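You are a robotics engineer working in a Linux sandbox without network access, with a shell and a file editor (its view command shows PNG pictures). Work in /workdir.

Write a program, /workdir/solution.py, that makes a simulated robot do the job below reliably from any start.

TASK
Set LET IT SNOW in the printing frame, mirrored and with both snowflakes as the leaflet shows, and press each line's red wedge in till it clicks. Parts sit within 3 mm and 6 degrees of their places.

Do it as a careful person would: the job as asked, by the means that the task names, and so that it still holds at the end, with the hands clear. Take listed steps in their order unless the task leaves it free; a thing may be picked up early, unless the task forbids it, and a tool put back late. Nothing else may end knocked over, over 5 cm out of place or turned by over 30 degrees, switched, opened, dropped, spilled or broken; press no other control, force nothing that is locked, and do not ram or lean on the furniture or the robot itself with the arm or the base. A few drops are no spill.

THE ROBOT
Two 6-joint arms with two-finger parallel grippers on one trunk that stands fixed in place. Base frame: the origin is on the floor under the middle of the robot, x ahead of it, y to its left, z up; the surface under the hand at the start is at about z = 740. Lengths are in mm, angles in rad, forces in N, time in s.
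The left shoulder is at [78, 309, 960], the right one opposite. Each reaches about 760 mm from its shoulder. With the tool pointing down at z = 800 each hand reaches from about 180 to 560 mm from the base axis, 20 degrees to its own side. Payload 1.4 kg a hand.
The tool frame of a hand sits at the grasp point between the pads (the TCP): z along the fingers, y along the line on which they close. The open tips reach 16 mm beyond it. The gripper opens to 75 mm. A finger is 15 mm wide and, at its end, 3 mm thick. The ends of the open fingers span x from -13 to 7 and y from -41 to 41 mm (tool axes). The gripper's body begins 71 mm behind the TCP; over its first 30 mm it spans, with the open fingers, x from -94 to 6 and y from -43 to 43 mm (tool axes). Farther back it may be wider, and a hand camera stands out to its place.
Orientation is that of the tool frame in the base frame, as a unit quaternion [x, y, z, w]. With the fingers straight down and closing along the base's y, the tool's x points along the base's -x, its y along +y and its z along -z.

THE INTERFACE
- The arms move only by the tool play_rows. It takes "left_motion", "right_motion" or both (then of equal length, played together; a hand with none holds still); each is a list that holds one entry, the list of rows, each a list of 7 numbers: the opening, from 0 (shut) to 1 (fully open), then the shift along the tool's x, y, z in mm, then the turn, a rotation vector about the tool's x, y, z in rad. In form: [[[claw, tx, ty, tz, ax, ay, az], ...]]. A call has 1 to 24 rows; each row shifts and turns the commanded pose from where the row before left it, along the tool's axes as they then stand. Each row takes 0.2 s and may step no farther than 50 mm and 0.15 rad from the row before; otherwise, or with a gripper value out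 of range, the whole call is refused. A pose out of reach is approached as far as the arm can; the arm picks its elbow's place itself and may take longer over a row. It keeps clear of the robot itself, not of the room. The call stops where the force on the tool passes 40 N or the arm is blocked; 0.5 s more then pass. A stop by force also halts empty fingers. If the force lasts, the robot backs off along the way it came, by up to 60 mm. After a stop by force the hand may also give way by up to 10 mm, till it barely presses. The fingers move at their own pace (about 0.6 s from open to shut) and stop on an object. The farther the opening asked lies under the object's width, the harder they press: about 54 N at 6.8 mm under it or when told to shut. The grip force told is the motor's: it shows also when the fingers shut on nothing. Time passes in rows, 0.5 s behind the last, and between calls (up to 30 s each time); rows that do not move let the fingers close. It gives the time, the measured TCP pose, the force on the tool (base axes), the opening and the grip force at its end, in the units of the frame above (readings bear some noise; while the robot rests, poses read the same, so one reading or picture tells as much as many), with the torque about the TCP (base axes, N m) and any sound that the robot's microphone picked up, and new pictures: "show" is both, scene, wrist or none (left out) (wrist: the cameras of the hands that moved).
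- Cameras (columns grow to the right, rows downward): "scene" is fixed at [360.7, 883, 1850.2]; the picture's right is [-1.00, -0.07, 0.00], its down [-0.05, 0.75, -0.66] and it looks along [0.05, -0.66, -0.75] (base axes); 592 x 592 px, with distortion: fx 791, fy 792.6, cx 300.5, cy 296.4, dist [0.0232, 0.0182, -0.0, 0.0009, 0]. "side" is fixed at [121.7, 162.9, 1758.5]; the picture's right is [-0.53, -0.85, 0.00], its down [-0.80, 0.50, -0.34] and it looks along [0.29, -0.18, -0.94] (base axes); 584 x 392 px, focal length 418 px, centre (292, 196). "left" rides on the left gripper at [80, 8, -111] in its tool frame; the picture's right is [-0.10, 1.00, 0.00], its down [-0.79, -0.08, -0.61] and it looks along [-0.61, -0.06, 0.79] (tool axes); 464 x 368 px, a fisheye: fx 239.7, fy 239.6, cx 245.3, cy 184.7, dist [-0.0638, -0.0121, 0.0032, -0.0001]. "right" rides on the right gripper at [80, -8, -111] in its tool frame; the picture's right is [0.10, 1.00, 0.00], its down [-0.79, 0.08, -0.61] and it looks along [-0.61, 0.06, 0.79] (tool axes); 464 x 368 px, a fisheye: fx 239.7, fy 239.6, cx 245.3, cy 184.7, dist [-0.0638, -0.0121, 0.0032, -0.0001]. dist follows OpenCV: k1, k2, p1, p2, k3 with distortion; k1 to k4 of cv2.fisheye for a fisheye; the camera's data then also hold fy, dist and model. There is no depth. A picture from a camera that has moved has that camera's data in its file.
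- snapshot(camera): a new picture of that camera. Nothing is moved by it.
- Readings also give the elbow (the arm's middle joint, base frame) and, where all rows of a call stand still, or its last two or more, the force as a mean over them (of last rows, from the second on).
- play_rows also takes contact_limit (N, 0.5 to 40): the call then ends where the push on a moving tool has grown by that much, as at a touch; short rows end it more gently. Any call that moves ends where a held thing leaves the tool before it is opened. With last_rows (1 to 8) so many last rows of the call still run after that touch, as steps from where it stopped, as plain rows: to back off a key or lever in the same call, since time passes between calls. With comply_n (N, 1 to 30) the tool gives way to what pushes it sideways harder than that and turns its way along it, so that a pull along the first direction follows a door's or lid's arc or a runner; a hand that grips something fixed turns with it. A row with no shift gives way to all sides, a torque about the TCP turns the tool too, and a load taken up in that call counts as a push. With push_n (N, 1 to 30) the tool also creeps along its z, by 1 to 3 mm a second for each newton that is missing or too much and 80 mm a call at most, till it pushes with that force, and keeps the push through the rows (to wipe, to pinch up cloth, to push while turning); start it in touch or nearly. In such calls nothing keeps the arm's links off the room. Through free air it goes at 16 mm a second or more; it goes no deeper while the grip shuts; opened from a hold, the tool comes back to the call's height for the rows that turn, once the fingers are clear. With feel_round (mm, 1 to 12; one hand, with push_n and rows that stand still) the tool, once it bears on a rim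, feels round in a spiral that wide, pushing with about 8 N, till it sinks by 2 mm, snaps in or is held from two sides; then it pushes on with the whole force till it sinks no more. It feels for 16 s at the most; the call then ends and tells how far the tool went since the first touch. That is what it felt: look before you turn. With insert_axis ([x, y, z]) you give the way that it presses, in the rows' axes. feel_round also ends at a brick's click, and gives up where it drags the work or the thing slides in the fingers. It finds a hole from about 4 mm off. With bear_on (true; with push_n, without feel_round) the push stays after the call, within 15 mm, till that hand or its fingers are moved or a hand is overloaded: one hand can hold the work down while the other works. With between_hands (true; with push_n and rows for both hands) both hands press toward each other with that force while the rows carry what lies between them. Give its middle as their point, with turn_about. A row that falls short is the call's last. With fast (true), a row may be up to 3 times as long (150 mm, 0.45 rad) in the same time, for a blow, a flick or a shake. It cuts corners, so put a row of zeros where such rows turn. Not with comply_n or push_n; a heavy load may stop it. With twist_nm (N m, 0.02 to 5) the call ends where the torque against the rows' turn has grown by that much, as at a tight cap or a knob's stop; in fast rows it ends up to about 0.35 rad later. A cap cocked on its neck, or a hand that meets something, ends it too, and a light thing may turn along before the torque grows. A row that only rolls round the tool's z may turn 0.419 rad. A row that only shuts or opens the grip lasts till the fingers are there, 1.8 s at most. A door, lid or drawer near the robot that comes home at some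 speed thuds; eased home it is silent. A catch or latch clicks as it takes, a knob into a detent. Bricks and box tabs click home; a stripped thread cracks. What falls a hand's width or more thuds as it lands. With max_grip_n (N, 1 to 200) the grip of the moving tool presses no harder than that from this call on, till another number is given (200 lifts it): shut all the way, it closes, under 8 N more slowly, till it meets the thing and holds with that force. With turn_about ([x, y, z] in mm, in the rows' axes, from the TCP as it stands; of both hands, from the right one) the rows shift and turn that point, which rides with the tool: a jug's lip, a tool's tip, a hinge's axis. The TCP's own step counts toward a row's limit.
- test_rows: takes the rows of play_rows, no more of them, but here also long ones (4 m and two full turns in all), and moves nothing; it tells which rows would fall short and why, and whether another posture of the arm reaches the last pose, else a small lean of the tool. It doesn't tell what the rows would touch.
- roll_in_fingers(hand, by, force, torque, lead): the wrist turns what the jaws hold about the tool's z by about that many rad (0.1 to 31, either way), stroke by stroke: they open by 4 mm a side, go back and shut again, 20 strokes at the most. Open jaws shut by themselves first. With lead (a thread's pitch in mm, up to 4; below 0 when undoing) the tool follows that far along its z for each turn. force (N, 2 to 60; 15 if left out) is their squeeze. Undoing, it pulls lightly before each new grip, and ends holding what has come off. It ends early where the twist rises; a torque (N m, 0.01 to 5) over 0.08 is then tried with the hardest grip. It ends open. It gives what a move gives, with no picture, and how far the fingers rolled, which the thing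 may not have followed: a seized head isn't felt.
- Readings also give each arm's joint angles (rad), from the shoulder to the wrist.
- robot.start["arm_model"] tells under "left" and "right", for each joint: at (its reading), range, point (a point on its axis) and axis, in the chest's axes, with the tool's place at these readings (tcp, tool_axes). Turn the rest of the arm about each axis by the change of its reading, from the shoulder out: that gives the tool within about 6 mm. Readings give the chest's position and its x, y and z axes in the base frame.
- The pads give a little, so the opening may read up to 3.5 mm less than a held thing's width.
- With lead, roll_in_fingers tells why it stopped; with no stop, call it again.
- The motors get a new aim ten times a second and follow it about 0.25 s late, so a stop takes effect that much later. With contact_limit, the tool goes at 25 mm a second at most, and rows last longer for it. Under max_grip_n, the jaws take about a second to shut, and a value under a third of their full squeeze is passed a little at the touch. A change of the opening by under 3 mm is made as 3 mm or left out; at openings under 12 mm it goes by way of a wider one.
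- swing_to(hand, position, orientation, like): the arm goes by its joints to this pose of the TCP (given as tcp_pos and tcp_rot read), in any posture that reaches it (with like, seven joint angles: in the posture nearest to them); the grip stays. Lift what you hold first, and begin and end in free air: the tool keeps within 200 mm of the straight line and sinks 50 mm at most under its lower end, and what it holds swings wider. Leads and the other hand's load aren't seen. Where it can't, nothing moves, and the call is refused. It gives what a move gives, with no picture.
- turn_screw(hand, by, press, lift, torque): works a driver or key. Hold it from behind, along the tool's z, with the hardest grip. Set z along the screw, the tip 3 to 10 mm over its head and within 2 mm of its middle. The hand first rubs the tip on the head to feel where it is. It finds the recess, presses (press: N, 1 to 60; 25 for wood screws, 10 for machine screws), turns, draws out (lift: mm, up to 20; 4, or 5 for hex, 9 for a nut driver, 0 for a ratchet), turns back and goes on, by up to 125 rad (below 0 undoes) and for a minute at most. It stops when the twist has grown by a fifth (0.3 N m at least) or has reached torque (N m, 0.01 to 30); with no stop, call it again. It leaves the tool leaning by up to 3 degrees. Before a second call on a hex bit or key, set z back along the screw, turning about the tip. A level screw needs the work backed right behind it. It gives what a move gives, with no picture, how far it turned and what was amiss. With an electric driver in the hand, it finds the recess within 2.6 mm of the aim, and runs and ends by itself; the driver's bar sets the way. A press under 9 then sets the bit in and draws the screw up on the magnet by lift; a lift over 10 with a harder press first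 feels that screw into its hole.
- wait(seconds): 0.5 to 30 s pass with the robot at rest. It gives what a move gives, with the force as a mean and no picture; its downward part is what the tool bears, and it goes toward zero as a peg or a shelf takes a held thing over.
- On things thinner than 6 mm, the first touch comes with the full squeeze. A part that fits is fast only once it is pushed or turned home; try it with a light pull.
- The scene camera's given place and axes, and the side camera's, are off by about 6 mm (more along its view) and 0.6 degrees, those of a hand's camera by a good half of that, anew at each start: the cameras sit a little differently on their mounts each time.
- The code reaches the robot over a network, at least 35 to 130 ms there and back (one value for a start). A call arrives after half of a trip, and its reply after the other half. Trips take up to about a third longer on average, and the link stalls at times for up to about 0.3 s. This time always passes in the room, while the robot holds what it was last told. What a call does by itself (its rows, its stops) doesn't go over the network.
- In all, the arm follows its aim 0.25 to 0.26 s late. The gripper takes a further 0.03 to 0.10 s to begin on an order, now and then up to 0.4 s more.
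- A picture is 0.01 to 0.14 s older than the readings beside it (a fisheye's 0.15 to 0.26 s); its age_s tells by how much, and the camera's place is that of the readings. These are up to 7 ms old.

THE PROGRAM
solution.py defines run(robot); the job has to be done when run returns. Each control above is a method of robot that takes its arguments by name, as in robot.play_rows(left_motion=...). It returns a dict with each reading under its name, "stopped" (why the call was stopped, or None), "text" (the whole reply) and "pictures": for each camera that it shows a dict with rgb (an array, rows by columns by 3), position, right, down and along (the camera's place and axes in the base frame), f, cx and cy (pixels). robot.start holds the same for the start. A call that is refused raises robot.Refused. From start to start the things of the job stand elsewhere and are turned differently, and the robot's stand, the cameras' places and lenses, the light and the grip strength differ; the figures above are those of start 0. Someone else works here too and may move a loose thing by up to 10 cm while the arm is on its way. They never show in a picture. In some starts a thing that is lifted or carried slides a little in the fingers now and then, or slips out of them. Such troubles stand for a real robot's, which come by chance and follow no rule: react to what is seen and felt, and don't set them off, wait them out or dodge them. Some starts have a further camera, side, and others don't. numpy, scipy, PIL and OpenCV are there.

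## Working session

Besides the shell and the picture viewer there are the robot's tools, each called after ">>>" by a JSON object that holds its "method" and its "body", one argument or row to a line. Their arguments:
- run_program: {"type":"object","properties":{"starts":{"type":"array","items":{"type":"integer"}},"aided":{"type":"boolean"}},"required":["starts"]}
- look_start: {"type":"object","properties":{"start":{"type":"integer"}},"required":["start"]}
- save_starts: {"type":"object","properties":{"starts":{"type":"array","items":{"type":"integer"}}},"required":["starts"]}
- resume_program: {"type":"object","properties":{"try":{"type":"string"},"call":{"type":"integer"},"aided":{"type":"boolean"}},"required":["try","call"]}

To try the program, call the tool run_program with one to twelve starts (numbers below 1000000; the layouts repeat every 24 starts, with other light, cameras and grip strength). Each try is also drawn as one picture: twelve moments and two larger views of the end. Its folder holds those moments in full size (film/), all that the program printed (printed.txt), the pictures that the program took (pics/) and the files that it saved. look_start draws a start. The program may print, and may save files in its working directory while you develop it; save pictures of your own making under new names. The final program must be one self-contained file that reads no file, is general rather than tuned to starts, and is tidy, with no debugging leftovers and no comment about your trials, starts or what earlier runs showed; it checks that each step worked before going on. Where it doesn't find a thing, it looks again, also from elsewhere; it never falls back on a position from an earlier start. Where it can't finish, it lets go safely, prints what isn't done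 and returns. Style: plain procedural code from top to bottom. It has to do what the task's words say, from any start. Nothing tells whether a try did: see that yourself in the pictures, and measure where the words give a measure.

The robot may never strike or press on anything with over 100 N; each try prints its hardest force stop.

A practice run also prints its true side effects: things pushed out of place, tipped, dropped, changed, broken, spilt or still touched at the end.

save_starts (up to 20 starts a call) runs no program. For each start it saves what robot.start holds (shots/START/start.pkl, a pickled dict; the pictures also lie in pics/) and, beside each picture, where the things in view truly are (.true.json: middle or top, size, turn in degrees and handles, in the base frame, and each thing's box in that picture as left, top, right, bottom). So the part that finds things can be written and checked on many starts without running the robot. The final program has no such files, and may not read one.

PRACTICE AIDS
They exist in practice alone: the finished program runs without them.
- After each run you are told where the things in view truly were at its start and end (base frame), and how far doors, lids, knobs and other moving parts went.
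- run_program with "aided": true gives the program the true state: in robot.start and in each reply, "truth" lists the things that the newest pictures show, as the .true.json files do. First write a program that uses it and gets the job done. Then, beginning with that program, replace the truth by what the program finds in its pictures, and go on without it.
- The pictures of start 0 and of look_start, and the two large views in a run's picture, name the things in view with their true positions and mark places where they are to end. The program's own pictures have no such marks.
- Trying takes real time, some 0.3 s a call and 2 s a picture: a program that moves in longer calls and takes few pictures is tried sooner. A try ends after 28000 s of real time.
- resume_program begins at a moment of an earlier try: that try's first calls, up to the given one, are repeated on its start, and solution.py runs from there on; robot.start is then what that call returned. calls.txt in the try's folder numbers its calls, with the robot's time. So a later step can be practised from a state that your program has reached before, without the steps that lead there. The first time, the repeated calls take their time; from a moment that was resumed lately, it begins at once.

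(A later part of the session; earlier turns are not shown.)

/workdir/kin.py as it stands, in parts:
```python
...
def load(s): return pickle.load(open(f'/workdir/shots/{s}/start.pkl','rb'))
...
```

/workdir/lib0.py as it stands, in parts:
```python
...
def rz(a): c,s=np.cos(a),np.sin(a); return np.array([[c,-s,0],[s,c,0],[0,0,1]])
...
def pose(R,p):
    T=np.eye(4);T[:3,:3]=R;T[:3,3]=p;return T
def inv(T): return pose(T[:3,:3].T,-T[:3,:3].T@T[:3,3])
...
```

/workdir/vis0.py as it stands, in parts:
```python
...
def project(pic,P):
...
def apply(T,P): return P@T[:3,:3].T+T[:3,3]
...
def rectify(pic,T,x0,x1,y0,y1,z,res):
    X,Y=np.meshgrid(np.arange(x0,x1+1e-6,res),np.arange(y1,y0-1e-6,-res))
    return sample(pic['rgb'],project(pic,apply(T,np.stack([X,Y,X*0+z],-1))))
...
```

```bash
cd /workdir; cat vis1.py; cat t10.py; cat body.py; cat summ.py; cat mont.py
```

```text
from vis0 import *
from scipy.ndimage import gaussian_filter1d
def unproject(pic,uv):
    a=(uv[...,0]-pic['cx'])/pic['f'];b=(uv[...,1]-pic['cy'])/pic['fy'];d=np.hypot(a,b)+1e-9
    t=np.linspace(0,1.6,400);k=pic['dist'];t2=t*t
    t=np.interp(d,t*(1+t2*(k[0]+t2*(k[1]+t2*(k[2]+t2*k[3])))),t)
    return np.stack([a/d*np.sin(t),b/d*np.sin(t),np.cos(t)],-1)
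def cast_box(o,d,lo,hi):
    a,b=(lo-o)/d,(hi-o)/d;near=np.minimum(a,b);t=near.max(-1)
    return np.where((t<=np.maximum(a,b).min(-1))&(t>0),t,np.inf),near.argmax(-1)
G=dict(L=95,W=57.5,H=17,y1=24,y2=-24,w=12.3,l1=55.15,l2=71.45,x1=0,x2=0,dep=11,ry=-47.3,rw=1.8,rl=87.7,ty0=42.4,ty1=55.1,tw=8)
def frame_cast(o,d,g):
    t,ax=cast_box(o,d,np.array([-g['L'],-g['W'],-g['H']]),np.array([g['L'],g['W'],0]))
    hit=np.isfinite(t);lab=np.where(hit,1+ax,0);p=o+d*np.where(hit,t,0)[...,None];top=lab==3
    lab[top&(abs(p[...,1]-g['ry'])<g['rw'])&(abs(p[...,0])<g['rl'])]=4
    lab[top&(p[...,1]>g['ty0'])&(abs(p[...,0])<g['tw']*(g['ty1']-p[...,1])/(g['ty1']-g['ty0']))]=5
    for x,y,l in((g['x1'],g['y1'],g['l1']),(g['x2'],g['y2'],g['l2'])):
        m=top&(abs(p[...,0]-x)<l)&(abs(p[...,1]-y)<g['w'])
        far=np.maximum(([x-l,y-g['w'],-g['dep']]-o)/d[m],([x+l,y+g['w'],1]-o)/d[m])
        t[m]=far.min(-1);lab[m]=np.where(far.argmin(-1)==2,7,6)
    return t,lab
def ring(x,y,a,b,z): return [(x-a,y-b,z),(x+a,y-b,z),(x+a,y+b,z),(x-a,y+b,z),(x-a,y-b,z)]
def frame_lines(g):
    return [ring(0,0,g['L'],g['W'],0),ring(0,0,g['L'],g['W'],-g['H']),ring(g['x1'],g['y1'],g['l1'],g['w'],0),ring(g['x2'],g['y2'],g['l2'],g['w'],0),
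      ring(g['x1'],g['y1'],g['l1'],g['w'],-g['dep']),ring(g['x2'],g['y2'],g['l2'],g['w'],-g['dep']),ring(0,g['ry'],g['rl'],g['rw'],0),
      [(-g['tw'],g['ty0'],0),(g['tw'],g['ty0'],0),(0,g['ty1'],0),(-g['tw'],g['ty0'],0)]]
def edge_points(lines,step,counts=None):
    P=[];D=[];C=[]
    for line in lines:
        line=np.array(line,float)
        for a,b in zip(line[:-1],line[1:]):
            l=np.linalg.norm(b-a);n=max(1,int(l/step)) if counts is None else counts[len(C)];C.append(n)
            P.append(a+(b-a)*((np.arange(n)+.5)/n)[:,None]);D.append(np.tile((b-a)/l,(n,1)))
    return np.vstack(P),np.vstack(D),C
def strips(pic,T,P,D,cast,free,reach,blur=.9):
    img=pic['rgb'].astype(np.float32);C=inv(T);o=C[:3,3]
    uv=project(pic,apply(T,P));tn=project(pic,apply(T,P+.1*D))-uv;tn/=np.linalg.norm(tn,axis=1)[:,None]+1e-9;n=tn[:,::-1]*[1,-1]
    dist=np.linalg.norm(P-o,axis=1);ok=cast(o,(P-o)/dist[:,None])[0]>dist-1.0
    for e in(-reach-4,0,reach+4): ok&=cv2.remap(free,*(uv+e*n).T[:,None].astype(np.float32),cv2.INTER_NEAREST)[0]>0
    idx=np.nonzero(ok)[0];uv,n,tn=uv[ok],n[ok],tn[ok]
    f=np.arange(-36,37)/6
    lab=cast(o,unproject(pic,uv[:,None]+f[:,None]*n[:,None])@C[:3,:3].T)[1]
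    run=np.c_[np.zeros(len(lab),int),np.cumsum(lab[:,1:]!=lab[:,:-1],1)];run=np.clip(run-run[:,36:37]+2,0,4)
    B=gaussian_filter1d((run[:,:,None]==np.arange(5)).astype(float),blur*6,axis=1,mode='nearest')[:,9:-9:3]
    x=f[9:-9:3];w=np.cos(x/5.5*np.pi/2)**2;w/=w.sum();sw=np.sqrt(w)
    B=(B-(B*w[:,None]).sum(1,keepdims=True))*sw[:,None]
    s=np.arange(-2*reach-9,2*reach+10)/2
    I=sum(sample(img,uv[:,None]+s[:,None]*n[:,None]+k*tn[:,None]) for k in(-1.5,-.5,.5,1.5))/4
    I=np.lib.stride_tricks.sliding_window_view(I,len(x),axis=1)
    I=(I-(I*w).sum(-1,keepdims=True))*sw
    b=np.einsum('nscl,nlk->nsck',I,B,optimize=True)
    Gm=np.linalg.inv(np.einsum('nlk,nlj->nkj',B,B)+.002*np.eye(5))
    score=np.einsum('nsck,nkj,nscj->ns',b,Gm,b,optimize=True)/((I*I).sum((2,3))+30)
    return idx,uv,n,s[9:-9],score
def solve(pic,T,P,uv,n,s,score,sig,Wp=None,Tp=None):
    for sg in sig:
        u=project(pic,apply(T,P));cur=((u-uv)*n).sum(1)
        J=np.stack([((project(pic,apply(T@twist(np.eye(6)[i]*1e-4),P))-u)*n).sum(1)/1e-4 for i in range(6)],1)
        like=np.exp(12*(score-1))*np.exp(-.5*((s-cur[:,None])/sg)**2)
        tot=like.sum(1)+1e-12;tgt=(like*s).sum(1)/tot;w=tot/(tot+.05)
        H=J.T@(J*w[:,None]);g=J.T@(w*(tgt-cur))
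        T=T@twist(np.linalg.solve(H+1e-6*np.eye(6),g))
    return T,tgt-cur,w
def free_mask(pic,width):
    h,w=pic['rgb'].shape[:2];v,u=np.mgrid[:h,:w]
    m=(np.hypot(u-pic['cx'],v-pic['cy'])<228).astype(np.uint8)
    g=width*.75
    for s in(-1,1): cv2.fillPoly(m,[np.int32([[245+s*(g-10),146],[245+s*(g+10),146],[245+s*(g+95),250],[245+s*(g+70),330],[245+s*(g-10),330]])],0)
    m[255:]=0;m[:2]=0;m[:,:2]=0;m[:,-2:]=0
    return m
def fit_frame(pic,T,width,g=G,reaches=(14,8,4,2)):
    P,D,_=edge_points(frame_lines(g),3.5);free=free_mask(pic,width)
    for r in reaches:
        idx,uv,n,s,score=strips(pic,T,P,D,lambda o,d:frame_cast(o,d,g),free,r)
        T,res,w=solve(pic,T,P[idx],uv,n,s,score,np.geomspace(r*.7,max(r*.2,.8),8))
    return T,res,w,idx,uv,n
def overlay(pic,T,P,k=3):
    im=cv2.resize(pic['rgb'],None,fx=k,fy=k,interpolation=cv2.INTER_CUBIC)
    for u in project(pic,apply(T,P)): cv2.circle(im,tuple(np.int32((u*k+(k-1)/2)*16)),16,(0,255,0),-1,cv2.LINE_AA,4)
    return im
from vis1 import *
from PIL import Image
np.set_printoptions(precision=2,suppress=True,linewidth=170)
g=dict(L=95,W=105,H=9,t=4,fl=5)
def tray_cast(o,d,g):
    t,ax=cast_box(o,d,np.array([-g['L'],-g['W'],-g['H']]),np.array([g['L'],g['W'],0]))
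    hit=np.isfinite(t);lab=np.where(hit,1+ax,0);p=o+d*np.where(hit,t,0)[...,None];top=lab==3
    a,b=g['L']-g['t'],g['W']-g['t'];m=top&(abs(p[...,0])<a)&(abs(p[...,1])<b)
    far=np.maximum(([-a,-b,-g['fl']]-o)/d[m],([a,b,1]-o)/d[m]);t[m]=far.min(-1);lab[m]=np.where(far.argmin(-1)==2,7,6)
    return t,lab
def lines(g): return [ring(0,0,g['L'],g['W'],0),ring(0,0,g['L'],g['W'],-g['H']),ring(0,0,g['L']-g['t'],g['W']-g['t'],0),ring(0,0,g['L']-g['t'],g['W']-g['t'],-g['fl'])]
L=pickle.load(open('runs/007_start2/log.pkl','rb'));V=[];Es={h:np.eye(4) for h in SIDE}
TR={'right':pose(rz(np.radians(-96)),[449,-223,749]),'left':pose(rz(np.radians(-104)),[420,280,749])}
P,D,C=edge_points(lines(g),4);ims=[]
for e in L:
    if e[0]!='view': continue
    h=e[1];pic=e[3]['pictures'][h];T=inv(Es[h]@campose(pic))@TR[h];free=free_mask(pic,75)
    for r in(24,16,8,4,2):
        idx,uv,n,s,score=strips(pic,T,P,D,lambda o,d:tray_cast(o,d,g),free,r)
        T,res,w=solve(pic,T,P[idx],uv,n,s,score,np.geomspace(r*.7,max(r*.2,.8),8))
    E=TR[h]@inv(T)@inv(campose(pic));p=np.array(e[3][h+'_tcp_pos']);d=apply(E,p)-p
    print(h,len(w),round(w.mean(),2),round(np.sqrt((res**2*w).sum()/w.sum()),2),d,np.degrees(Rot.from_matrix(E[:3,:3]).as_rotvec()))
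    if np.abs(d).max()<15 and len(w)>250: Es[h]=E
    V.append((h,pic,TR[h]@inv(T),campose(pic)));ims.append(overlay(pic,T,P[idx],1)[:250])
pickle.dump(V,open('v/trayviews.pkl','wb'))
ims+=[ims[0]*0]*2
Image.fromarray(np.vstack([np.hstack(ims[i*4:i*4+4]) for i in range(8)])).save('v/a.png')
# wedge zooms
Z=[]
for h,pic,C,_ in V:
    u=project(pic,apply(inv(C),np.array([507,-285,754.] if h=='right' else [358,295,754.])))
    if 25<u[0]<440 and 20<u[1]<200: Z.append(cv2.resize(cv2.getRectSubPix(pic['rgb'],(56,56),tuple(u)),None,fx=5,fy=5,interpolation=cv2.INTER_CUBIC))
Z+=[Z[0]*0]*18
Image.fromarray((255*(np.vstack([np.hstack(Z[i*6:i*6+6]) for i in range(3)])/255)**.7).astype(np.uint8)).save('v/b.png')
def run(robot):
    log=[];s=robot.start;rng=np.random.default_rng(0)
    cmd={h:tcp(s,h) for h in SIDE}
    def play(h,Ts,claw=1,tag='',goal=None,**kw):
        rows=[]
        for T in Ts: rows.append([claw]+rel(cmd[h],T));cmd[h]=T
        r=robot.play_rows(**{h+'_motion':[rows]},**kw)
        log.append((tag,h,cmd[h],r,goal))
        if r['stopped'] or 'out of reach' in r['text']:
            print(tag,r['stopped'],[l for l in r['text'].split('\n') if 'reach' in l]);cmd[h]=tcp(r,h)
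        return r
    def go(h,T,hold=0,**kw):
        a,b=ik(h,cmd[h]),ik(h,T);d=np.array(rel(cmd[h],T))
        n=int(max(1,np.ceil(np.linalg.norm(d[:3])/30),np.ceil(np.abs(b-a).sum()/.14)))
        Ts=[fk(h,a+(b-a)*(i+1)/n) for i in range(n)]+[T]*hold
        while len(Ts)>24: play(h,Ts[:24]);Ts=Ts[24:]
        return play(h,Ts,**kw)
    go('left',down([280,380,930],20),tag='park')
    for h,c in(('right',[449,-223]),('left',[420,280])):
        go(h,down([*c,880],0),tag='view',show='wrist',hold=1)
        for dx,dy,yaw,tilt in[(0,-30,0,10),(0,40,0,10),(60,40,0,15),(60,-30,0,15),(120,-30,0,22),(120,40,0,22),(60,0,0,40),(120,0,0,40),(0,60,80,10),(60,60,80,10),(-60,60,80,10),(-50,-50,-70,10),(0,-50,-70,10),(60,-50,-70,10)]:
            go(h,down([c[0]+dx,c[1]+dy,812],yaw,tilt),tag='view',show='wrist',hold=1)
        go(h,down([300,c[1],900],0),tag='up')
    go('right',down([330,-100,880],80,75),tag='m')
    go('left',down([330,130,840],0),tag='m',claw=.3)
    go('right',down([330,-20,900],90,75),tag='finger',show='wrist',hold=1)
    go('right',down([330,30,900],90,70),tag='finger',show='wrist',hold=1)
    h='left';T=down([330,200,860],10);r=robot.swing_to(hand=h,position=[330,200,860],orientation=[float(x) for x in Rot.from_matrix(T[:3,:3]).as_quat()]);print(r['text'][:300]);cmd[h]=T
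    DB=np.array([9,-30,18,28,20,19])/1000;q=ik(h,T)
    r=play(h,[fk(h,q+DB*(1.5-i/9)*(-1)**i) for i in range(10) for _ in range(2)]+[T],fast=True);print(ik(h,tcp(r,h))-q)
    for tp in([200,300,800],[240,300,780],[240,200,780],[200,130,780]):
        rows=[[1]+rel(cmd[h],down(tp,0))]
        print(tp,robot.test_rows(left_motion=[rows]))
    pickle.dump(log,open('log.pkl','wb'))
import json,glob,pickle,numpy as np
for s in range(24):
    T={}
    for f in glob.glob(f'shots/{s}/pics/*.true.json'):
        for t in json.load(open(f))['things']:
            T[(t['name'],tuple(t['centre']))]=t
    d=pickle.load(open(f'shots/{s}/start.pkl','rb'))
    print('START',s,d['left_tcp_pos'],d['right_tcp_pos'],d['chest position'],{c:(p['rgb'].shape[:2],np.round(p['position']).tolist(),p['f']) for c,p in d['pictures'].items() if c in('scene','side')})
    print('   ','; '.join(f"{k[0].replace(' block','').replace('letter ','')} {int(t['centre'][0])},{int(t['centre'][1])},{int(t['centre'][2])} y{int(t['yaw'])}" for k,t in sorted(T.items())))
import sys
from PIL import Image, ImageDraw
# mont.py out scale cols [crop=l,t,r,b] files
a=sys.argv[1:];out,sc,cols=a[0],float(a[1]),int(a[2]);fs=a[3:];crop=None
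if fs[0].startswith('crop='): crop=tuple(map(int,fs[0][5:].split(',')));fs=fs[1:]
ims=[]
for f in fs:
    im=Image.open(f).convert('RGB')
    if crop: im=im.crop(crop)
    im=im.resize((int(im.width*sc),int(im.height*sc)),Image.BICUBIC)
    ImageDraw.Draw(im).text((3,3),f.split('/')[-1],fill=(255,255,0),font_size=14);ims.append(im)
w=max(i.width for i in ims);h=max(i.height for i in ims)
W=Image.new('RGB',(w*cols,h*((len(ims)+cols-1)//cols)))
for k,im in enumerate(ims): W.paste(im,(w*(k%cols),h*(k//cols)))
W.save(out)
```

View /workdir/start0/pics/000_scene.png

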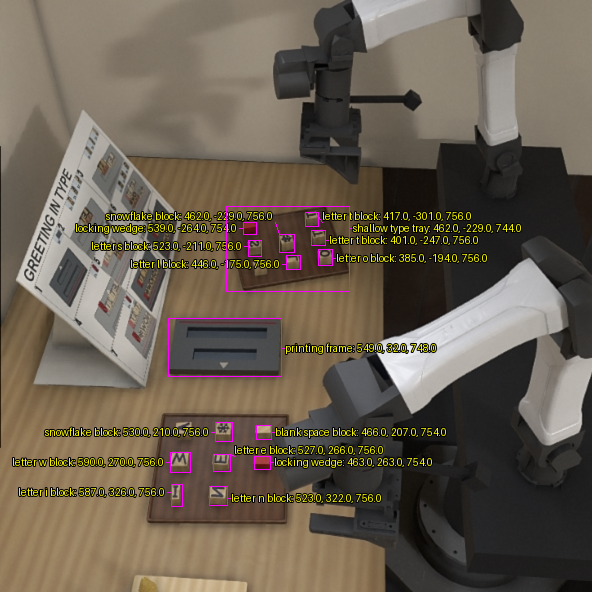

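```bash
cd /workdir; python summ.py | cut -c1-900; cat shots/0/pics/000_scene.true.json | head -c 1500
```

```text
START 0 [278.8, 433.1, 954.4] [340.4, -204.3, 981.0] [-0.3, -0.3, 959.9] {'scene': ((592, 592), [361.0, 883.0, 1850.0], 791.0), 'side': ((392, 584), [122.0, 163.0, 1758.0], 417.6)}
    blank space 466,207,754 y-85; e 527,266,756 y91; i 587,326,756 y6; l 446,-175,756 y-76; n 523,322,756 y-90; o 385,-194,756 y-75; s 523,-211,756 y104; t 401,-247,756 y-71; t 417,-301,756 y-73; w 590,270,756 y4; locking wedge 463,263,754 y-87; locking wedge 539,-264,754 y-73; printing frame 549,32,748 y3; shallow type tray 462,-229,744 y-73; snowflake 462,-229,756 y-71; snowflake 530,210,756 y-88
START 1 [296.6, 400.3, 957.3] [300.8, -260.1, 958.0] [-0.1, -0.0, 960.1] {'scene': ((592, 592), [383.0, 610.0, 1582.0], 631.6), 'side': ((392, 584), [134.0, 276.0, 2088.0], 538.5)}
    blank space 509,85,754 y-84; e 570,145,756 y92; i 631,205,756 y6; l 586,-268,756 y-108; n 567,201,756 y-89; o 524,-252,756 y-106; s 633,-339,756 y72; t 495,-360,756 y-105; t 509,-306,756 y-103; w 634,149,756 y4; locking wedge 506,141,754 y-87; locking wedge 618,-393,754 y-105; printing frame 485,-47,748 y-4; snowflake 571,-322,756 y-103; snowflake 573,89,756 y-88; snowman hat 455,555,746 y-90
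START 2 [267.8, 71.2, 981.4] [349.0, -185.2, 957.8] [-0.1, 0.1, 960.1] {'scene': ((592, 592), [720.0, 381.0, 1622.0], 586.7), 'side': ((392, 584), [107.0, 158.0, 1724.0], 534.3)}
    blank space 345,240,754 y-101; e 420,280,756 y75; i 496,319,756 y-11; l 454,-167,756 y-98; n 433,334,756 y-106; o 391,-161,756 y-97; s 513,-229,756 y82; t 380,-273,756 y-95; t 385,-217,756 y-93; w 483,265,756 y-13; locking wedge 358,295,754 y-104; locking wedge 507,-285,754 y-96; printing frame 356,23,748 y143; shallow type tray 449,-223,744 y-96; snowflake 407,225,756 y-105; snowflake 449,-223,756 y-93
START 3 [297.5, 399.1, 957.5] [308.7, -247.5, 957.8] [-0.2, -0.0, 960.1] {'scene': ((592, 592), [512.0, 539.0, 1670.0], 655.3), 'side': ((392, 584), [168.0, 34.0, 1828.0], 538.5)}
    blank space 304,168,754 y-93; gate post 385,485,772 y-90; e 374,217,756 y83; i 443,267,756 y-3; l 423,-246,756 y-94; n 379,273,756 y-98; o 359,-245,756 y-92; s 486,-304,756 y86; t 357,-357,756 y-91; t 358,-301,756 y-89; w 437,211,756 y-5; locking wedge 310,223,754 y-96; locking wedge 485,-360,754 y-91; printing frame 436,-10,748 y-17; snowflake 368,161,756 y-97; snowflake 422,-302,756 y-88
START 4 [313.9, 344.8, 958.5] [274.4, -371.6, 1025.4] [0.1, -0.0, 960.1] {'scene': ((592, 592), [504.0, 625.0, 1440.0], 791.0), 'side': ((392, 584), [406.0, -420.0, 1860.0], 431.6)}
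    blank space 616,-117,754 y-146; e 698,-142,756 y30; i 779,-167,756 y-55; l 328,-457,756 y-126; n 745,-113,756 y-151; o 274,-422,756 y-124; s 351,-539,756 y54; t 213,-516,756 y-123; t 244,-469,756 y-121; w 731,-197,756 y-58; locking wedge 320,-586,754 y-123; locking wedge 664,-88,754 y-148; printing frame 498,-335,748 y33; shallow type tray 297,-504,744 y-123; snowflake 297,-504,756 y-121; snowflake 650,-172,756 y-150
START 5 [310.2, 119.3, 959.6] [284.8, -176.6, 1016.6] [0.2, -0.1, 960.1] {'scene': ((592, 592), [741.0, 586.0, 1452.0], 608.4), 'side': ((392, 584), [114.0, 440.0, 2016.0], 538.5)}
    blank space 418,246,754 y-94; e 487,294,756 y82; i 557,343,756 y-3; l 434,-153,756 y-91; n 493,350,756 y-99; o 370,-155,756 y-89; s 499,-206,756 y89; t 371,-211,756 y-86; t 373,-267,756 y-88; w 551,287,756 y-5; locking wedge 424,301,754 y-96; locking wedge 501,-262,754 y-88; printing frame 488,20,748 y78; shallow type tray 435,-209,744 y-88; snowflake 435,-209,756 y-86; snowflake 481,239,756 y-98
START 6 [325.1, 91.3, 957.5] [370.2, -248.0, 957.9] [-0.2, 0.3, 959.9] {'scene': ((592, 592), [515.0, 576.0, 1573.0], 611.3), 'side': ((392, 584), [-18.0, 150.0, 2047.0], 538.5)}
    blank space 387,216,754 y-85; e 448,275,756 y91; i 509,334,756 y6; l 469,-190,756 y-103; n 445,331,756 y-90; o 406,-179,756 y-101; s 523,-256,756 y77; t 387,-289,756 y-99; t 396,-234,756 y-97; w 512,278,756 y4; locking wedge 384,271,754 y-87; locking wedge 513,-311,754 y-100; printing frame 393,-16,748 y-169; shallow type tray 459,-245,744 y-100; snowflake 451,219,756 y-89; snowflake 459,-245,756 y-97
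START 7 [306.0, 136.6, 981.8] [349.5, -186.9, 958.1] [0.1, -0.1, 960.0] {'scene': ((592, 592), [-77.0, 1030.0, 1488.0], 791.0), 'side': ((392, 584), [561.0, 319.0, 1697.0], 396.4)}
    blank space 418,247,754 y-56; e 443,328,756 y120; i 469,409,756 y34; l 439,-101,756 y-109; n 414,375,756 y-61; o 378,-83,756 y-108; s 485,-173,756 y71; t 346,-190,756 y-106; t 362,-137,756 y-104; w 498,361,756 y32; locking wedge 389,294,754 y-59; locking wedge 469,-227,754 y-106; printing frame 430,50,748 y-176; shallow type tray 423,-155,744 y-106; snowflake 423,-155,756 y-104; snowflake 472,280,756 y-60
START 8 [291.6, 413.7, 957.2] [330.2, -215.8, 958.3] [0.1, 0.2, 960.0] {'scene': ((592, 592), [97.0, -427.0, 1584.0], 548.0), 'side': ((392, 584), [381.0, 49.0, 1819.0], 385.5)}
    blank space 495,153,754 y-67; e 535,228,756 y109; i 576,302,756 y24; l 588,-245,756 y-104; n 516,280,756 y-72; o 525,-232,756 y-103; s 639,-312,756 y76; t 503,-342,756 y-101; t 514,-287,756 y-99; w 595,250,756 y21; locking wedge 476,205,754 y-69; locking wedge 628,-367,754 y-101; printing frame 553,-20,748 y-12; snowflake 555,175,756 y-71; snowflake 577,-299,756 y-99; snowman hat 455,605,746 y-90
START 9 [315.3, 115.7, 994.6] [312.0, -114.1, 959.8] [0.1, 0.1, 960.1] {'scene': ((592, 592), [398.0, 814.0, 1361.0], 631.0), 'side': ((392, 584), [-124.0, 737.0, 1048.0], 538.5)}
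    blank space 441,271,754 y-84; e 501,331,756 y92; i 561,391,756 y7; l 533,-136,756 y-96; n 497,387,756 y-89; o 469,-133,756 y-95; s 594,-196,756 y84; t 463,-245,756 y-93; t 466,-189,756 y-91; w 565,335,756 y4; locking wedge 437,327,754 y-86; locking wedge 590,-252,754 y-93; printing frame 396,77,748 y104; shallow type tray 530,-192,744 y-93; snowflake 505,275,756 y-88; snowflake 530,-192,756 y-91
START 10 [285.4, 429.6, 956.9] [342.9, -196.6, 958.4] [-0.1, -0.0, 960.1] {'scene': ((592, 592), [416.0, 770.0, 1403.0], 672.1), 'side': ((392, 584), [801.0, 175.0, 2082.0], 538.5)}
    blank space 454,217,754 y-94; e 523,266,756 y82; i 593,315,756 y-3; l 486,-200,756 y-79; n 529,321,756 y-99; o 424,-215,756 y-78; s 561,-239,756 y101; t 437,-269,756 y-74; t 450,-324,756 y-76; w 587,259,756 y-5; locking wedge 460,272,754 y-96; locking wedge 574,-294,754 y-76; printing frame 520,28,748 y37; shallow type tray 499,-254,744 y-76; snowflake 499,-254,756 y-74; snowflake 517,210,756 y-98
START 11 [313.3, 344.6, 955.8] [318.7, -350.7, 957.7] [0.1, -0.0, 960.1] {'scene': ((592, 592), [1088.0, 663.0, 1608.0], 791.0), 'side': ((392, 584), [321.0, -46.0, 1859.0], 538.5)}
    blank space 540,-59,754 y-149; e 620,-88,756 y27; h 370,-458,756 y-143; i 700,-116,756 y-58; l 332,-407,756 y-146; n 669,-61,756 y-154; o 294,-355,756 y-145; s 325,-492,756 y34; t 204,-422,756 y-143; t 249,-389,756 y-141; w 651,-144,756 y-60; locking wedge 280,-525,754 y-143; locking wedge 589,-32,754 y-151; printing frame 384,-220,748 y105; snowflake 287,-440,756 y-141; snowflake 571,-115,756 y-153
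START 12 [312.7, 116.1, 959.5] [350.2, -181.4, 958.1] [-0.2, -0.1, 960.0] {'scene': ((592, 592), [-29.0, 555.0, 1908.0], 791.0), 'side': ((392, 584), [699.0, -351.0, 2041.0], 538.5)}
    blank space 388,230,754 y-98; e 461,273,756 y78; i 535,317,756 y-8; l 467,-185,756 y-106; n 472,328,756 y-103; o 405,-171,756 y-104; s 517,-254,756 y74; t 380,-280,756 y-102; t 392,-225,756 y-100; w 524,262,756 y-10; locking wedge 399,285,754 y-101; locking wedge 505,-308,754 y-103; printing frame 506,14,748 y105; shallow type tray 455,-240,744 y-103; snowflake 451,218,756 y-102; snowflake 455,-240,756 y-100
START 13 [313.8, 345.3, 957.1] [275.9, -281.6, 957.4] [0.0, 0.2, 960.1] {'scene': ((592, 592), [604.0, 545.0, 1522.0], 670.4), 'side': ((392, 584), [93.0, -272.0, 1849.0], 463.8)}
    blank space 597,-173,754 y-119; e 680,-158,756 y58; i 764,-142,756 y-28; l 320,-433,756 y-146; n 709,-110,756 y-124; o 281,-381,756 y-145; s 313,-518,756 y34; t 191,-448,756 y-143; t 236,-415,756 y-141; w 735,-190,756 y-30; locking wedge 267,-551,754 y-144; locking wedge 625,-125,754 y-121; printing frame 403,-232,748 y-172; shallow type tray 274,-466,744 y-144; snowflake 274,-466,756 y-141; snowflake 652,-206,756 y-122
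START 14 [266.4, 450.6, 978.4] [348.0, -184.5, 958.3] [-0.1, -0.1, 960.1] {'scene': ((592, 592), [606.0, 669.0, 1584.0], 657.8), 'side': ((392, 584), [-14.0, 256.0, 2116.0], 538.5)}
    blank space 374,250,754 y-91; e 442,302,756 y85; i 509,354,756 y0; l 402,-132,756 y-101; n 445,358,756 y-96; o 339,-123,756 y-99; s 458,-196,756 y79; t 323,-234,756 y-98; t 331,-179,756 y-96; w 506,298,756 y-3; locking wedge 378,306,754 y-93; locking wedge 450,-252,754 y-98; printing frame 464,62,748 y57; shallow type tray 394,-188,744 y-98; snowflake 394,-188,756 y-95; snowflake 438,246,756 y-95
START 15 [277.7, 434.7, 957.3] [303.5, -137.4, 958.4] [-0.1, -0.1, 960.1] {'scene': ((592, 592), [631.0, 821.0, 1394.0], 718.4), 'side': ((392, 584), [277.0, -168.0, 1783.0], 476.4)}
    blank space 493,263,754 y-111; e 574,289,756 y65; i 655,315,756 y-20; l 501,-180,756 y-100; n 596,341,756 y-116; o 438,-172,756 y-99; s 557,-244,756 y80; t 423,-283,756 y-97; t 431,-227,756 y-95; w 633,264,756 y-23; locking wedge 515,315,754 y-113; locking wedge 550,-299,754 y-97; printing frame 490,27,748 y89; shallow type tray 494,-235,744 y-97; snowflake 494,-235,756 y-95; snowflake 552,238,756 y-115
START 16 [295.5, 401.8, 955.5] [293.6, -264.3, 991.9] [-0.1, 0.2, 959.9] {'scene': ((592, 592), [784.0, -452.0, 1625.0], 558.9), 'side': ((392, 584), [214.0, 213.0, 1788.0], 426.9)}
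    blank space 402,77,754 y-72; gate post 485,435,772 y-90; e 449,148,756 y104; i 495,219,756 y19; l 471,-223,756 y-88; n 433,202,756 y-77; o 407,-229,756 y-86; s 540,-273,756 y92; t 412,-285,756 y-83; t 417,-340,756 y-85; w 510,166,756 y17; locking wedge 387,131,754 y-74; locking wedge 545,-329,754 y-85; printing frame 566,-56,748 y-180; snowflake 464,94,756 y-76; snowflake 476,-279,756 y-82
START 17 [264.1, 66.6, 1002.4] [360.6, -251.8, 957.9] [0.2, 0.2, 959.9] {'scene': ((592, 592), [630.0, 589.0, 1444.0], 613.5), 'side': ((392, 584), [-42.0, 732.0, 1185.0], 538.5)}
    blank space 302,205,754 y-91; e 369,257,756 y85; i 437,309,756 y0; l 429,-197,756 y-100; n 373,312,756 y-96; o 365,-188,756 y-99; s 485,-260,756 y80; t 351,-299,756 y-97; t 358,-244,756 y-95; w 433,253,756 y-3; locking wedge 305,260,754 y-93; locking wedge 478,-316,754 y-97; printing frame 303,-25,748 y-172; shallow type tray 421,-252,744 y-97; snowflake 366,201,756 y-95; snowflake 421,-252,756 y-95
START 18 [275.2, 13.7, 959.1] [280.5, -277.9, 989.3] [0.1, -0.1, 960.0] {'scene': ((592, 592), [489.0, 335.0, 2114.0], 791.0), 'side': ((392, 584), [-160.0, 678.0, 1191.0], 538.5)}
    blank space 289,147,754 y-82; e 347,210,756 y95; i 404,272,756 y9; l 314,-222,756 y-99; n 341,265,756 y-87; o 250,-216,756 y-97; s 372,-284,756 y81; t 239,-328,756 y-95; t 245,-272,756 y-93; w 410,217,756 y7; locking wedge 283,203,754 y-84; locking wedge 367,-340,754 y-96; printing frame 373,-8,748 y-22; shallow type tray 309,-278,744 y-96; snowflake 309,-278,756 y-93; snowflake 353,154,756 y-85
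START 19 [276.4, 8.2, 960.3] [276.2, -284.1, 957.4] [0.1, -0.0, 960.0] {'scene': ((592, 592), [367.0, 678.0, 1325.0], 694.4), 'side': ((392, 584), [-159.0, 457.0, 1856.0], 538.5)}
    blank space 302,105,754 y-90; e 368,158,756 y86; i 434,212,756 y1; l 440,-210,756 y-106; n 370,214,756 y-95; o 378,-196,756 y-104; s 490,-279,756 y74; t 353,-305,756 y-103; t 365,-250,756 y-101; w 432,156,756 y-1; locking wedge 304,161,754 y-92; locking wedge 477,-334,754 y-103; printing frame 396,-56,748 y-177; shallow type tray 428,-265,744 y-103; snowflake 366,103,756 y-94; snowflake 428,-265,756 y-101
START 20 [292.4, 406.0, 955.4] [326.2, -222.7, 1004.1] [-0.0, -0.0, 960.1] {'scene': ((592, 592), [617.0, 957.0, 1696.0], 791.0), 'side': ((392, 584), [179.0, 173.0, 1773.0], 373.3)}
    blank space 382,153,754 y-57; gate post 435,485,772 y-90; e 409,234,756 y119; i 435,315,756 y34; l 452,-219,756 y-69; n 380,282,756 y-62; o 393,-244,756 y-68; s 533,-244,756 y111; t 416,-296,756 y-64; t 439,-347,756 y-66; w 464,267,756 y31; locking wedge 354,202,754 y-59; locking wedge 556,-295,754 y-66; printing frame 472,-23,748 y-145; snowflake 437,186,756 y-61; snowflake 475,-270,756 y-64
START 21 [272.8, 32.0, 981.6] [353.9, -263.0, 959.1] [0.1, -0.1, 960.0] {'scene': ((592, 592), [27.0, 626.0, 1335.0], 746.3), 'side': ((392, 584), [300.0, 286.0, 2088.0], 538.5)}
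    blank space 261,186,754 y-112; e 343,211,756 y64; i 424,235,756 y-22; l 359,-222,756 y-63; n 366,262,756 y-117; o 304,-254,756 y-62; s 443,-239,756 y117; t 331,-302,756 y-58; t 359,-351,756 y-60; w 401,184,756 y-24; locking wedge 284,237,754 y-115; locking wedge 470,-288,754 y-60; printing frame 413,-26,748 y-4; shallow type tray 387,-271,744 y-60; snowflake 319,160,756 y-116; snowflake 387,-271,756 y-58
START 22 [273.5, 441.9, 953.2] [300.3, -140.2, 996.7] [-0.0, 0.0, 959.9] {'scene': ((592, 592), [231.0, 496.0, 1637.0], 630.4), 'side': ((392, 584), [157.0, -198.0, 2072.0], 538.5)}
    blank space 513,229,754 y-86; e 575,288,756 y90; i 637,346,756 y5; l 520,-162,756 y-68; n 573,344,756 y-91; o 462,-189,756 y-66; s 602,-186,756 y112; t 486,-240,756 y-63; t 509,-290,756 y-65; w 639,290,756 y3; locking wedge 511,285,754 y-88; locking wedge 625,-236,754 y-65; printing frame 646,35,748 y-26; snowflake 544,-213,756 y-63; snowflake 577,232,756 y-90; snowman hat 455,655,746 y-90
START 23 [306.4, 373.5, 956.7] [316.7, -342.2, 956.9] [0.1, -0.1, 960.2] {'scene': ((592, 592), [749.0, 388.0, 1601.0], 584.8), 'side': ((392, 584), [61.0, 126.0, 1758.0], 501.9)}
    blank space 366,90,754 y-75; gate post 435,435,772 y-90; e 416,159,756 y101; i 467,227,756 y15; l 435,-284,756 y-112; n 404,214,756 y-80; o 374,-263,756 y-110; s 477,-357,756 y68; t 338,-369,756 y-109; t 356,-316,756 y-106; w 479,173,756 y13; locking wedge 354,145,754 y-78; locking wedge 459,-410,754 y-109; printing frame 357,-60,748 y177; snowflake 417,-337,756 y-106; snowflake 429,104,756 y-79
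{"time_s": 0.0, "things": [{"name": "printing frame", "centre": [549.0, 32.0, 748.0], "size": [190.0, 115.0, 17.0], "yaw": 3.0, "tilt": 0, "foot_top_z": [740.0, 757.0], "box": [168, 318, 281, 376]}, {"name": "letter l block", "centre": [446.0, -175.0, 756.0], "size": [16.0, 24.0, 23.0], "yaw": -76.0, "tilt": 0, "foot_top_z": [744.0, 767.0], "box": [286, 255, 300, 269]}, {"name": "letter e block", "centre": [527.0, 266.0, 756.0], "size": [17.0, 24.0, 23.0], "yaw": 91.0, "tilt": 0, "foot_top_z": [744.0, 767.0], "box": [213, 454, 230, 471]}, {"name": "letter t block", "centre": [417.0, -301.0, 756.0], "size": [18.0, 24.0, 23.0], "yaw": -73.0, "tilt": 0, "foot_top_z": [744.0, 767.0], "box": [305, 212, 318, 226]}, {"name": "blank space block", "centre": [466.0, 207.0, 754.0], "size": [13.0, 24.0, 20.0], "yaw": -85.0, "tilt": 0, "foot_top_z": [744.0, 763.0], "box": [256, 425, 271, 439]}, {"name": "letter i block", "centre": [587.0, 326.0, 756.0], "size": [12.0, 24.0, 23.0], "yaw": 6.0, "tilt": 0, "foot_top_z": [744.0, 767.0], "box": [171, 484, 182, 506]}, {"name": "letter t block", "centre": [401.0, -247.0, 756.0], "size": [18.0, 24.0, 23.0], "yaw": -71.0, "tilt": 0, "foot_top_z": [744.0, 767.0], "box": [311, 230, 325, 245]}, {"name": "snowflake block", "centre": [530.0, 210.0, 756.0], "size": [22.0, 24.0, 23.0], "yaw": -88.0, "tilt": 0, "foot_top_z": [744.0, 767.0], "box": [215, 422, 232, 441]}, {"name": "letter s block", "centre": [523.0, -211.0, 756.0], "size": [18.0, 24.0, 23.0
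```

```bash
cd /workdir; ls runs/007_start2/pics | head -80; python mont.py v/a.png 1 4 crop=0,0,464,260 $(ls runs/007_start2/pics/*right.png | head -16)
```

```text
000_left.json
000_left.png
000_right.json
000_right.png
000_scene.json
000_scene.png
000_side.json
000_side.png
002_right.json
002_right.png
004_right.json
004_right.png
005_right.json
005_right.png
006_right.json
006_right.png
008_right.json
008_right.png
009_right.json
009_right.png
010_right.json
010_right.png
011_right.json
011_right.png
013_right.json
013_right.png
014_right.json
014_right.png
016_right.json
016_right.png
017_right.json
017_right.png
019_right.json
019_right.png
021_right.json
021_right.png
022_right.json
022_right.png
025_left.json
025_left.png
026_left.json
026_left.png
028_left.json
028_left.png
029_left.json
029_left.png
030_left.json
030_left.png
031_left.json
031_left.png
033_left.json
033_left.png
034_left.json
034_left.png
036_left.json
036_left.png
037_left.json
037_left.png
039_left.json
039_left.png
040_left.json
040_left.png
041_left.json
041_left.png
043_left.json
043_left.png
044_left.json
044_left.png
052_right.json
052_right.png
053_right.json
053_right.png
```

View /workdir/v/a.png

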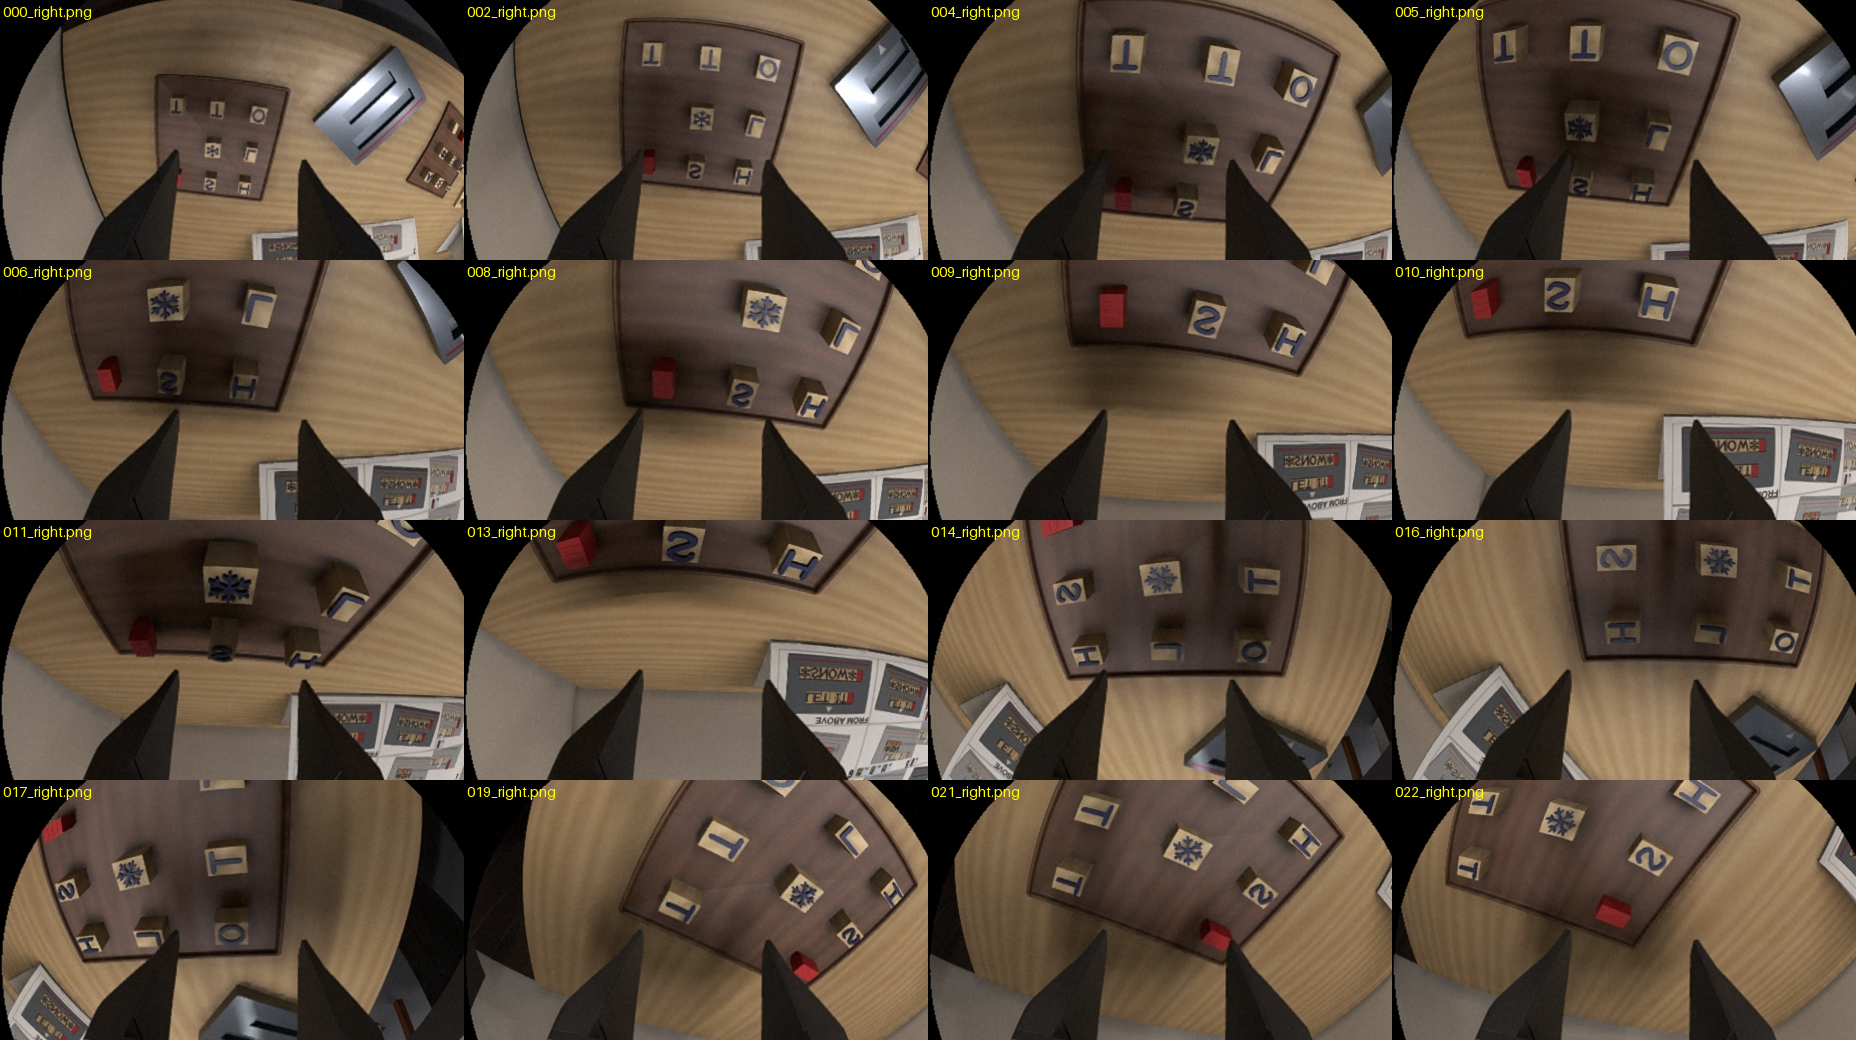

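```bash
cd /workdir; cat > t11.py <<'E'
from vis1 import *
from PIL import Image
V=pickle.load(open('v/trayviews.pkl','rb'))
B={'right':dict(L=(454,-167,-98),O=(391,-161,-97),S=(513,-229,82),T=(380,-273,-95),T2=(385,-217,-93),F=(449,-223,-93),H=(518,-173,-94)),
'left':dict(E=(420,280,75),I=(496,319,-11),N=(433,334,-106),W=(483,265,-13),F2=(407,225,-105),A=(469,210,-14))}
rows=[]
for h in B:
  for k,(x,y,a) in B[h].items():
    T=pose(rz(np.radians(a)),[x,y,767]);c=[]
    for hh,pic,C,Cr in V:
        if hh!=h or np.linalg.norm(C[:3,3]-Cr[:3,3])>20: continue
        d=C[:3,3]-T[:3,3];u=project(pic,apply(inv(C),T[:3,3]))
        if 40<u[0]<420 and 25<u[1]<150: c.append((np.linalg.norm(d)**2/d[2]*(np.linalg.norm(d)/d[2])**2,pic,C))
    c.sort(key=lambda e:e[0])
    ims=[rectify(p,inv(C)@T,-18,18,-18,18,0,.15) for _,p,C in c[:3]]
    ims=[np.clip(i.astype(float)*230/np.percentile(i,98),0,255).astype(np.uint8) for i in ims]
    ims+=[np.zeros((241,241,3),np.uint8)]*3
    rows.append(np.hstack(ims[:3]))
rows+=[rows[0]*0]
Image.fromarray(np.hstack([np.vstack(rows[:7]),np.vstack(rows[7:])])).save('v/a.png')
E
python t11.py
```

```text
(no output)
```

View /workdir/v/a.png

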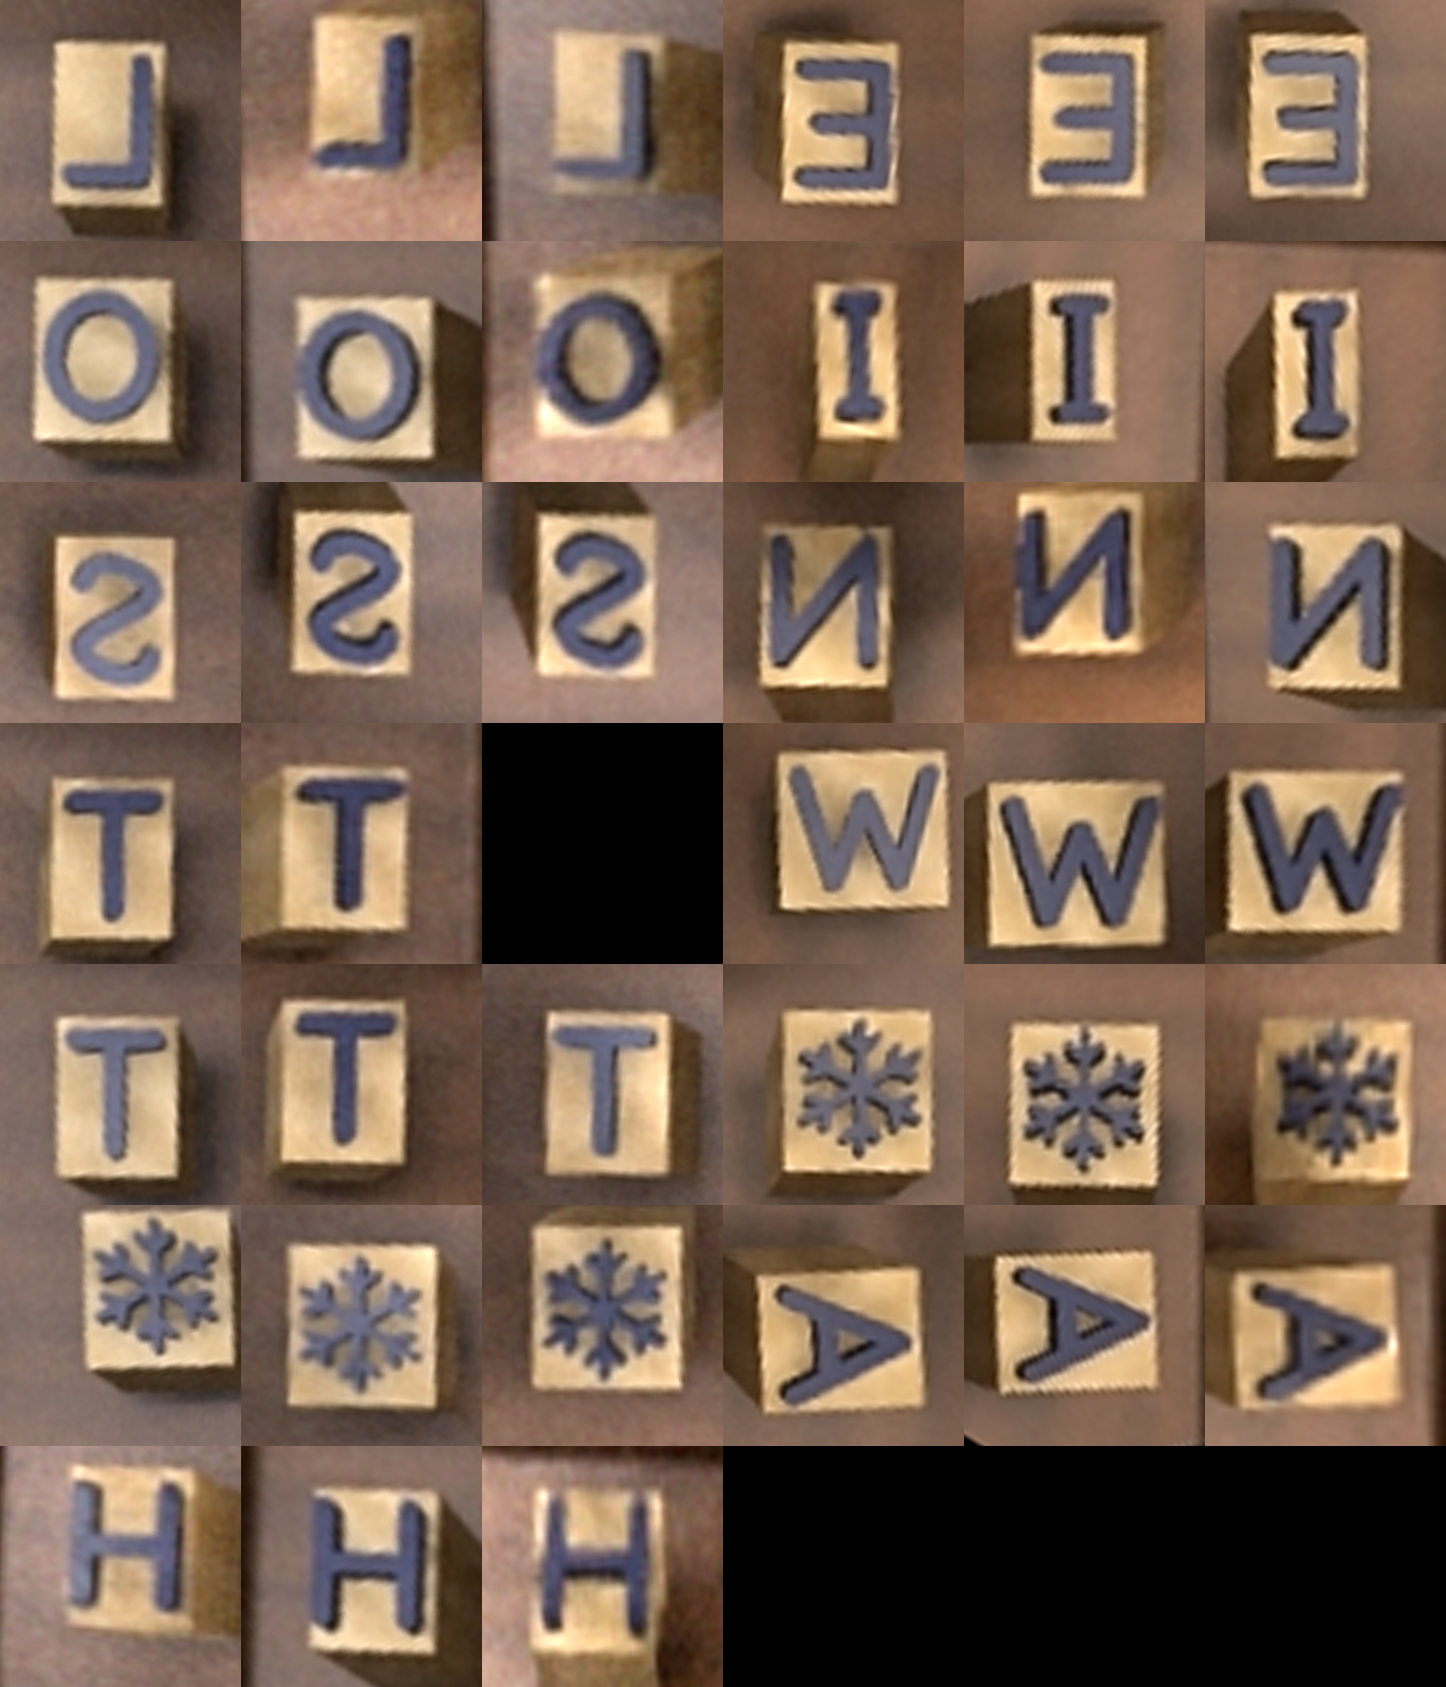

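```bash
cd /workdir; cat > t12.py <<'E'
from vis1 import *
from PIL import Image
ims=[]
for f in ['runs/005_start6/log.pkl']:
    L=pickle.load(open(f,'rb'))
    for i,e in enumerate(L):
        r=e[3];h=e[1]
        if r.get('pictures') and h in r['pictures']:
            print(i,e[0],h,r[h+'_width'])
            if e[0].startswith('claw') and len(ims)<6: ims.append(cv2.resize(r['pictures'][h]['rgb'][120:300,90:400],None,fx=3,fy=3,interpolation=cv2.INTER_CUBIC))
if ims: Image.fromarray((255*(np.vstack([np.hstack(ims[i*2:i*2+2]) for i in range(3)])/255)**.55).astype(np.uint8)).save('v/a.png')
E
python t12.py | head -40
```

```text
2 move right 74.9
12 j0 right 74.9
32 j0 right 74.9
52 j0 right 74.9
63 j1 right 74.9
83 j1 right 74.9
103 j1 right 74.9
114 j2 right 74.9
134 j2 right 74.9
154 j2 right 74.9
165 j3 right 74.9
170 j3 right 74.9
180 j3 right 74.9
185 j3 right 74.9
190 j3 right 74.9
200 j3 right 74.9
205 j3 right 74.9
216 j4 right 74.9
221 j4 right 74.9
231 j4 right 74.9
236 j4 right 74.9
241 j4 right 74.9
251 j4 right 74.9
256 j4 right 74.9
267 j5 right 74.9
272 j5 right 74.9
282 j5 right 74.9
287 j5 right 74.9
292 j5 right 74.9
302 j5 right 74.9
307 j5 right 74.9
309 claw right 53.0
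310 claw right 34.1
311 claw right 24.0
312 claw right 11.0
313 claw right 0.0
314 claw right 74.9
315 view right 74.9
316 view right 74.9
317 view right 74.9
```

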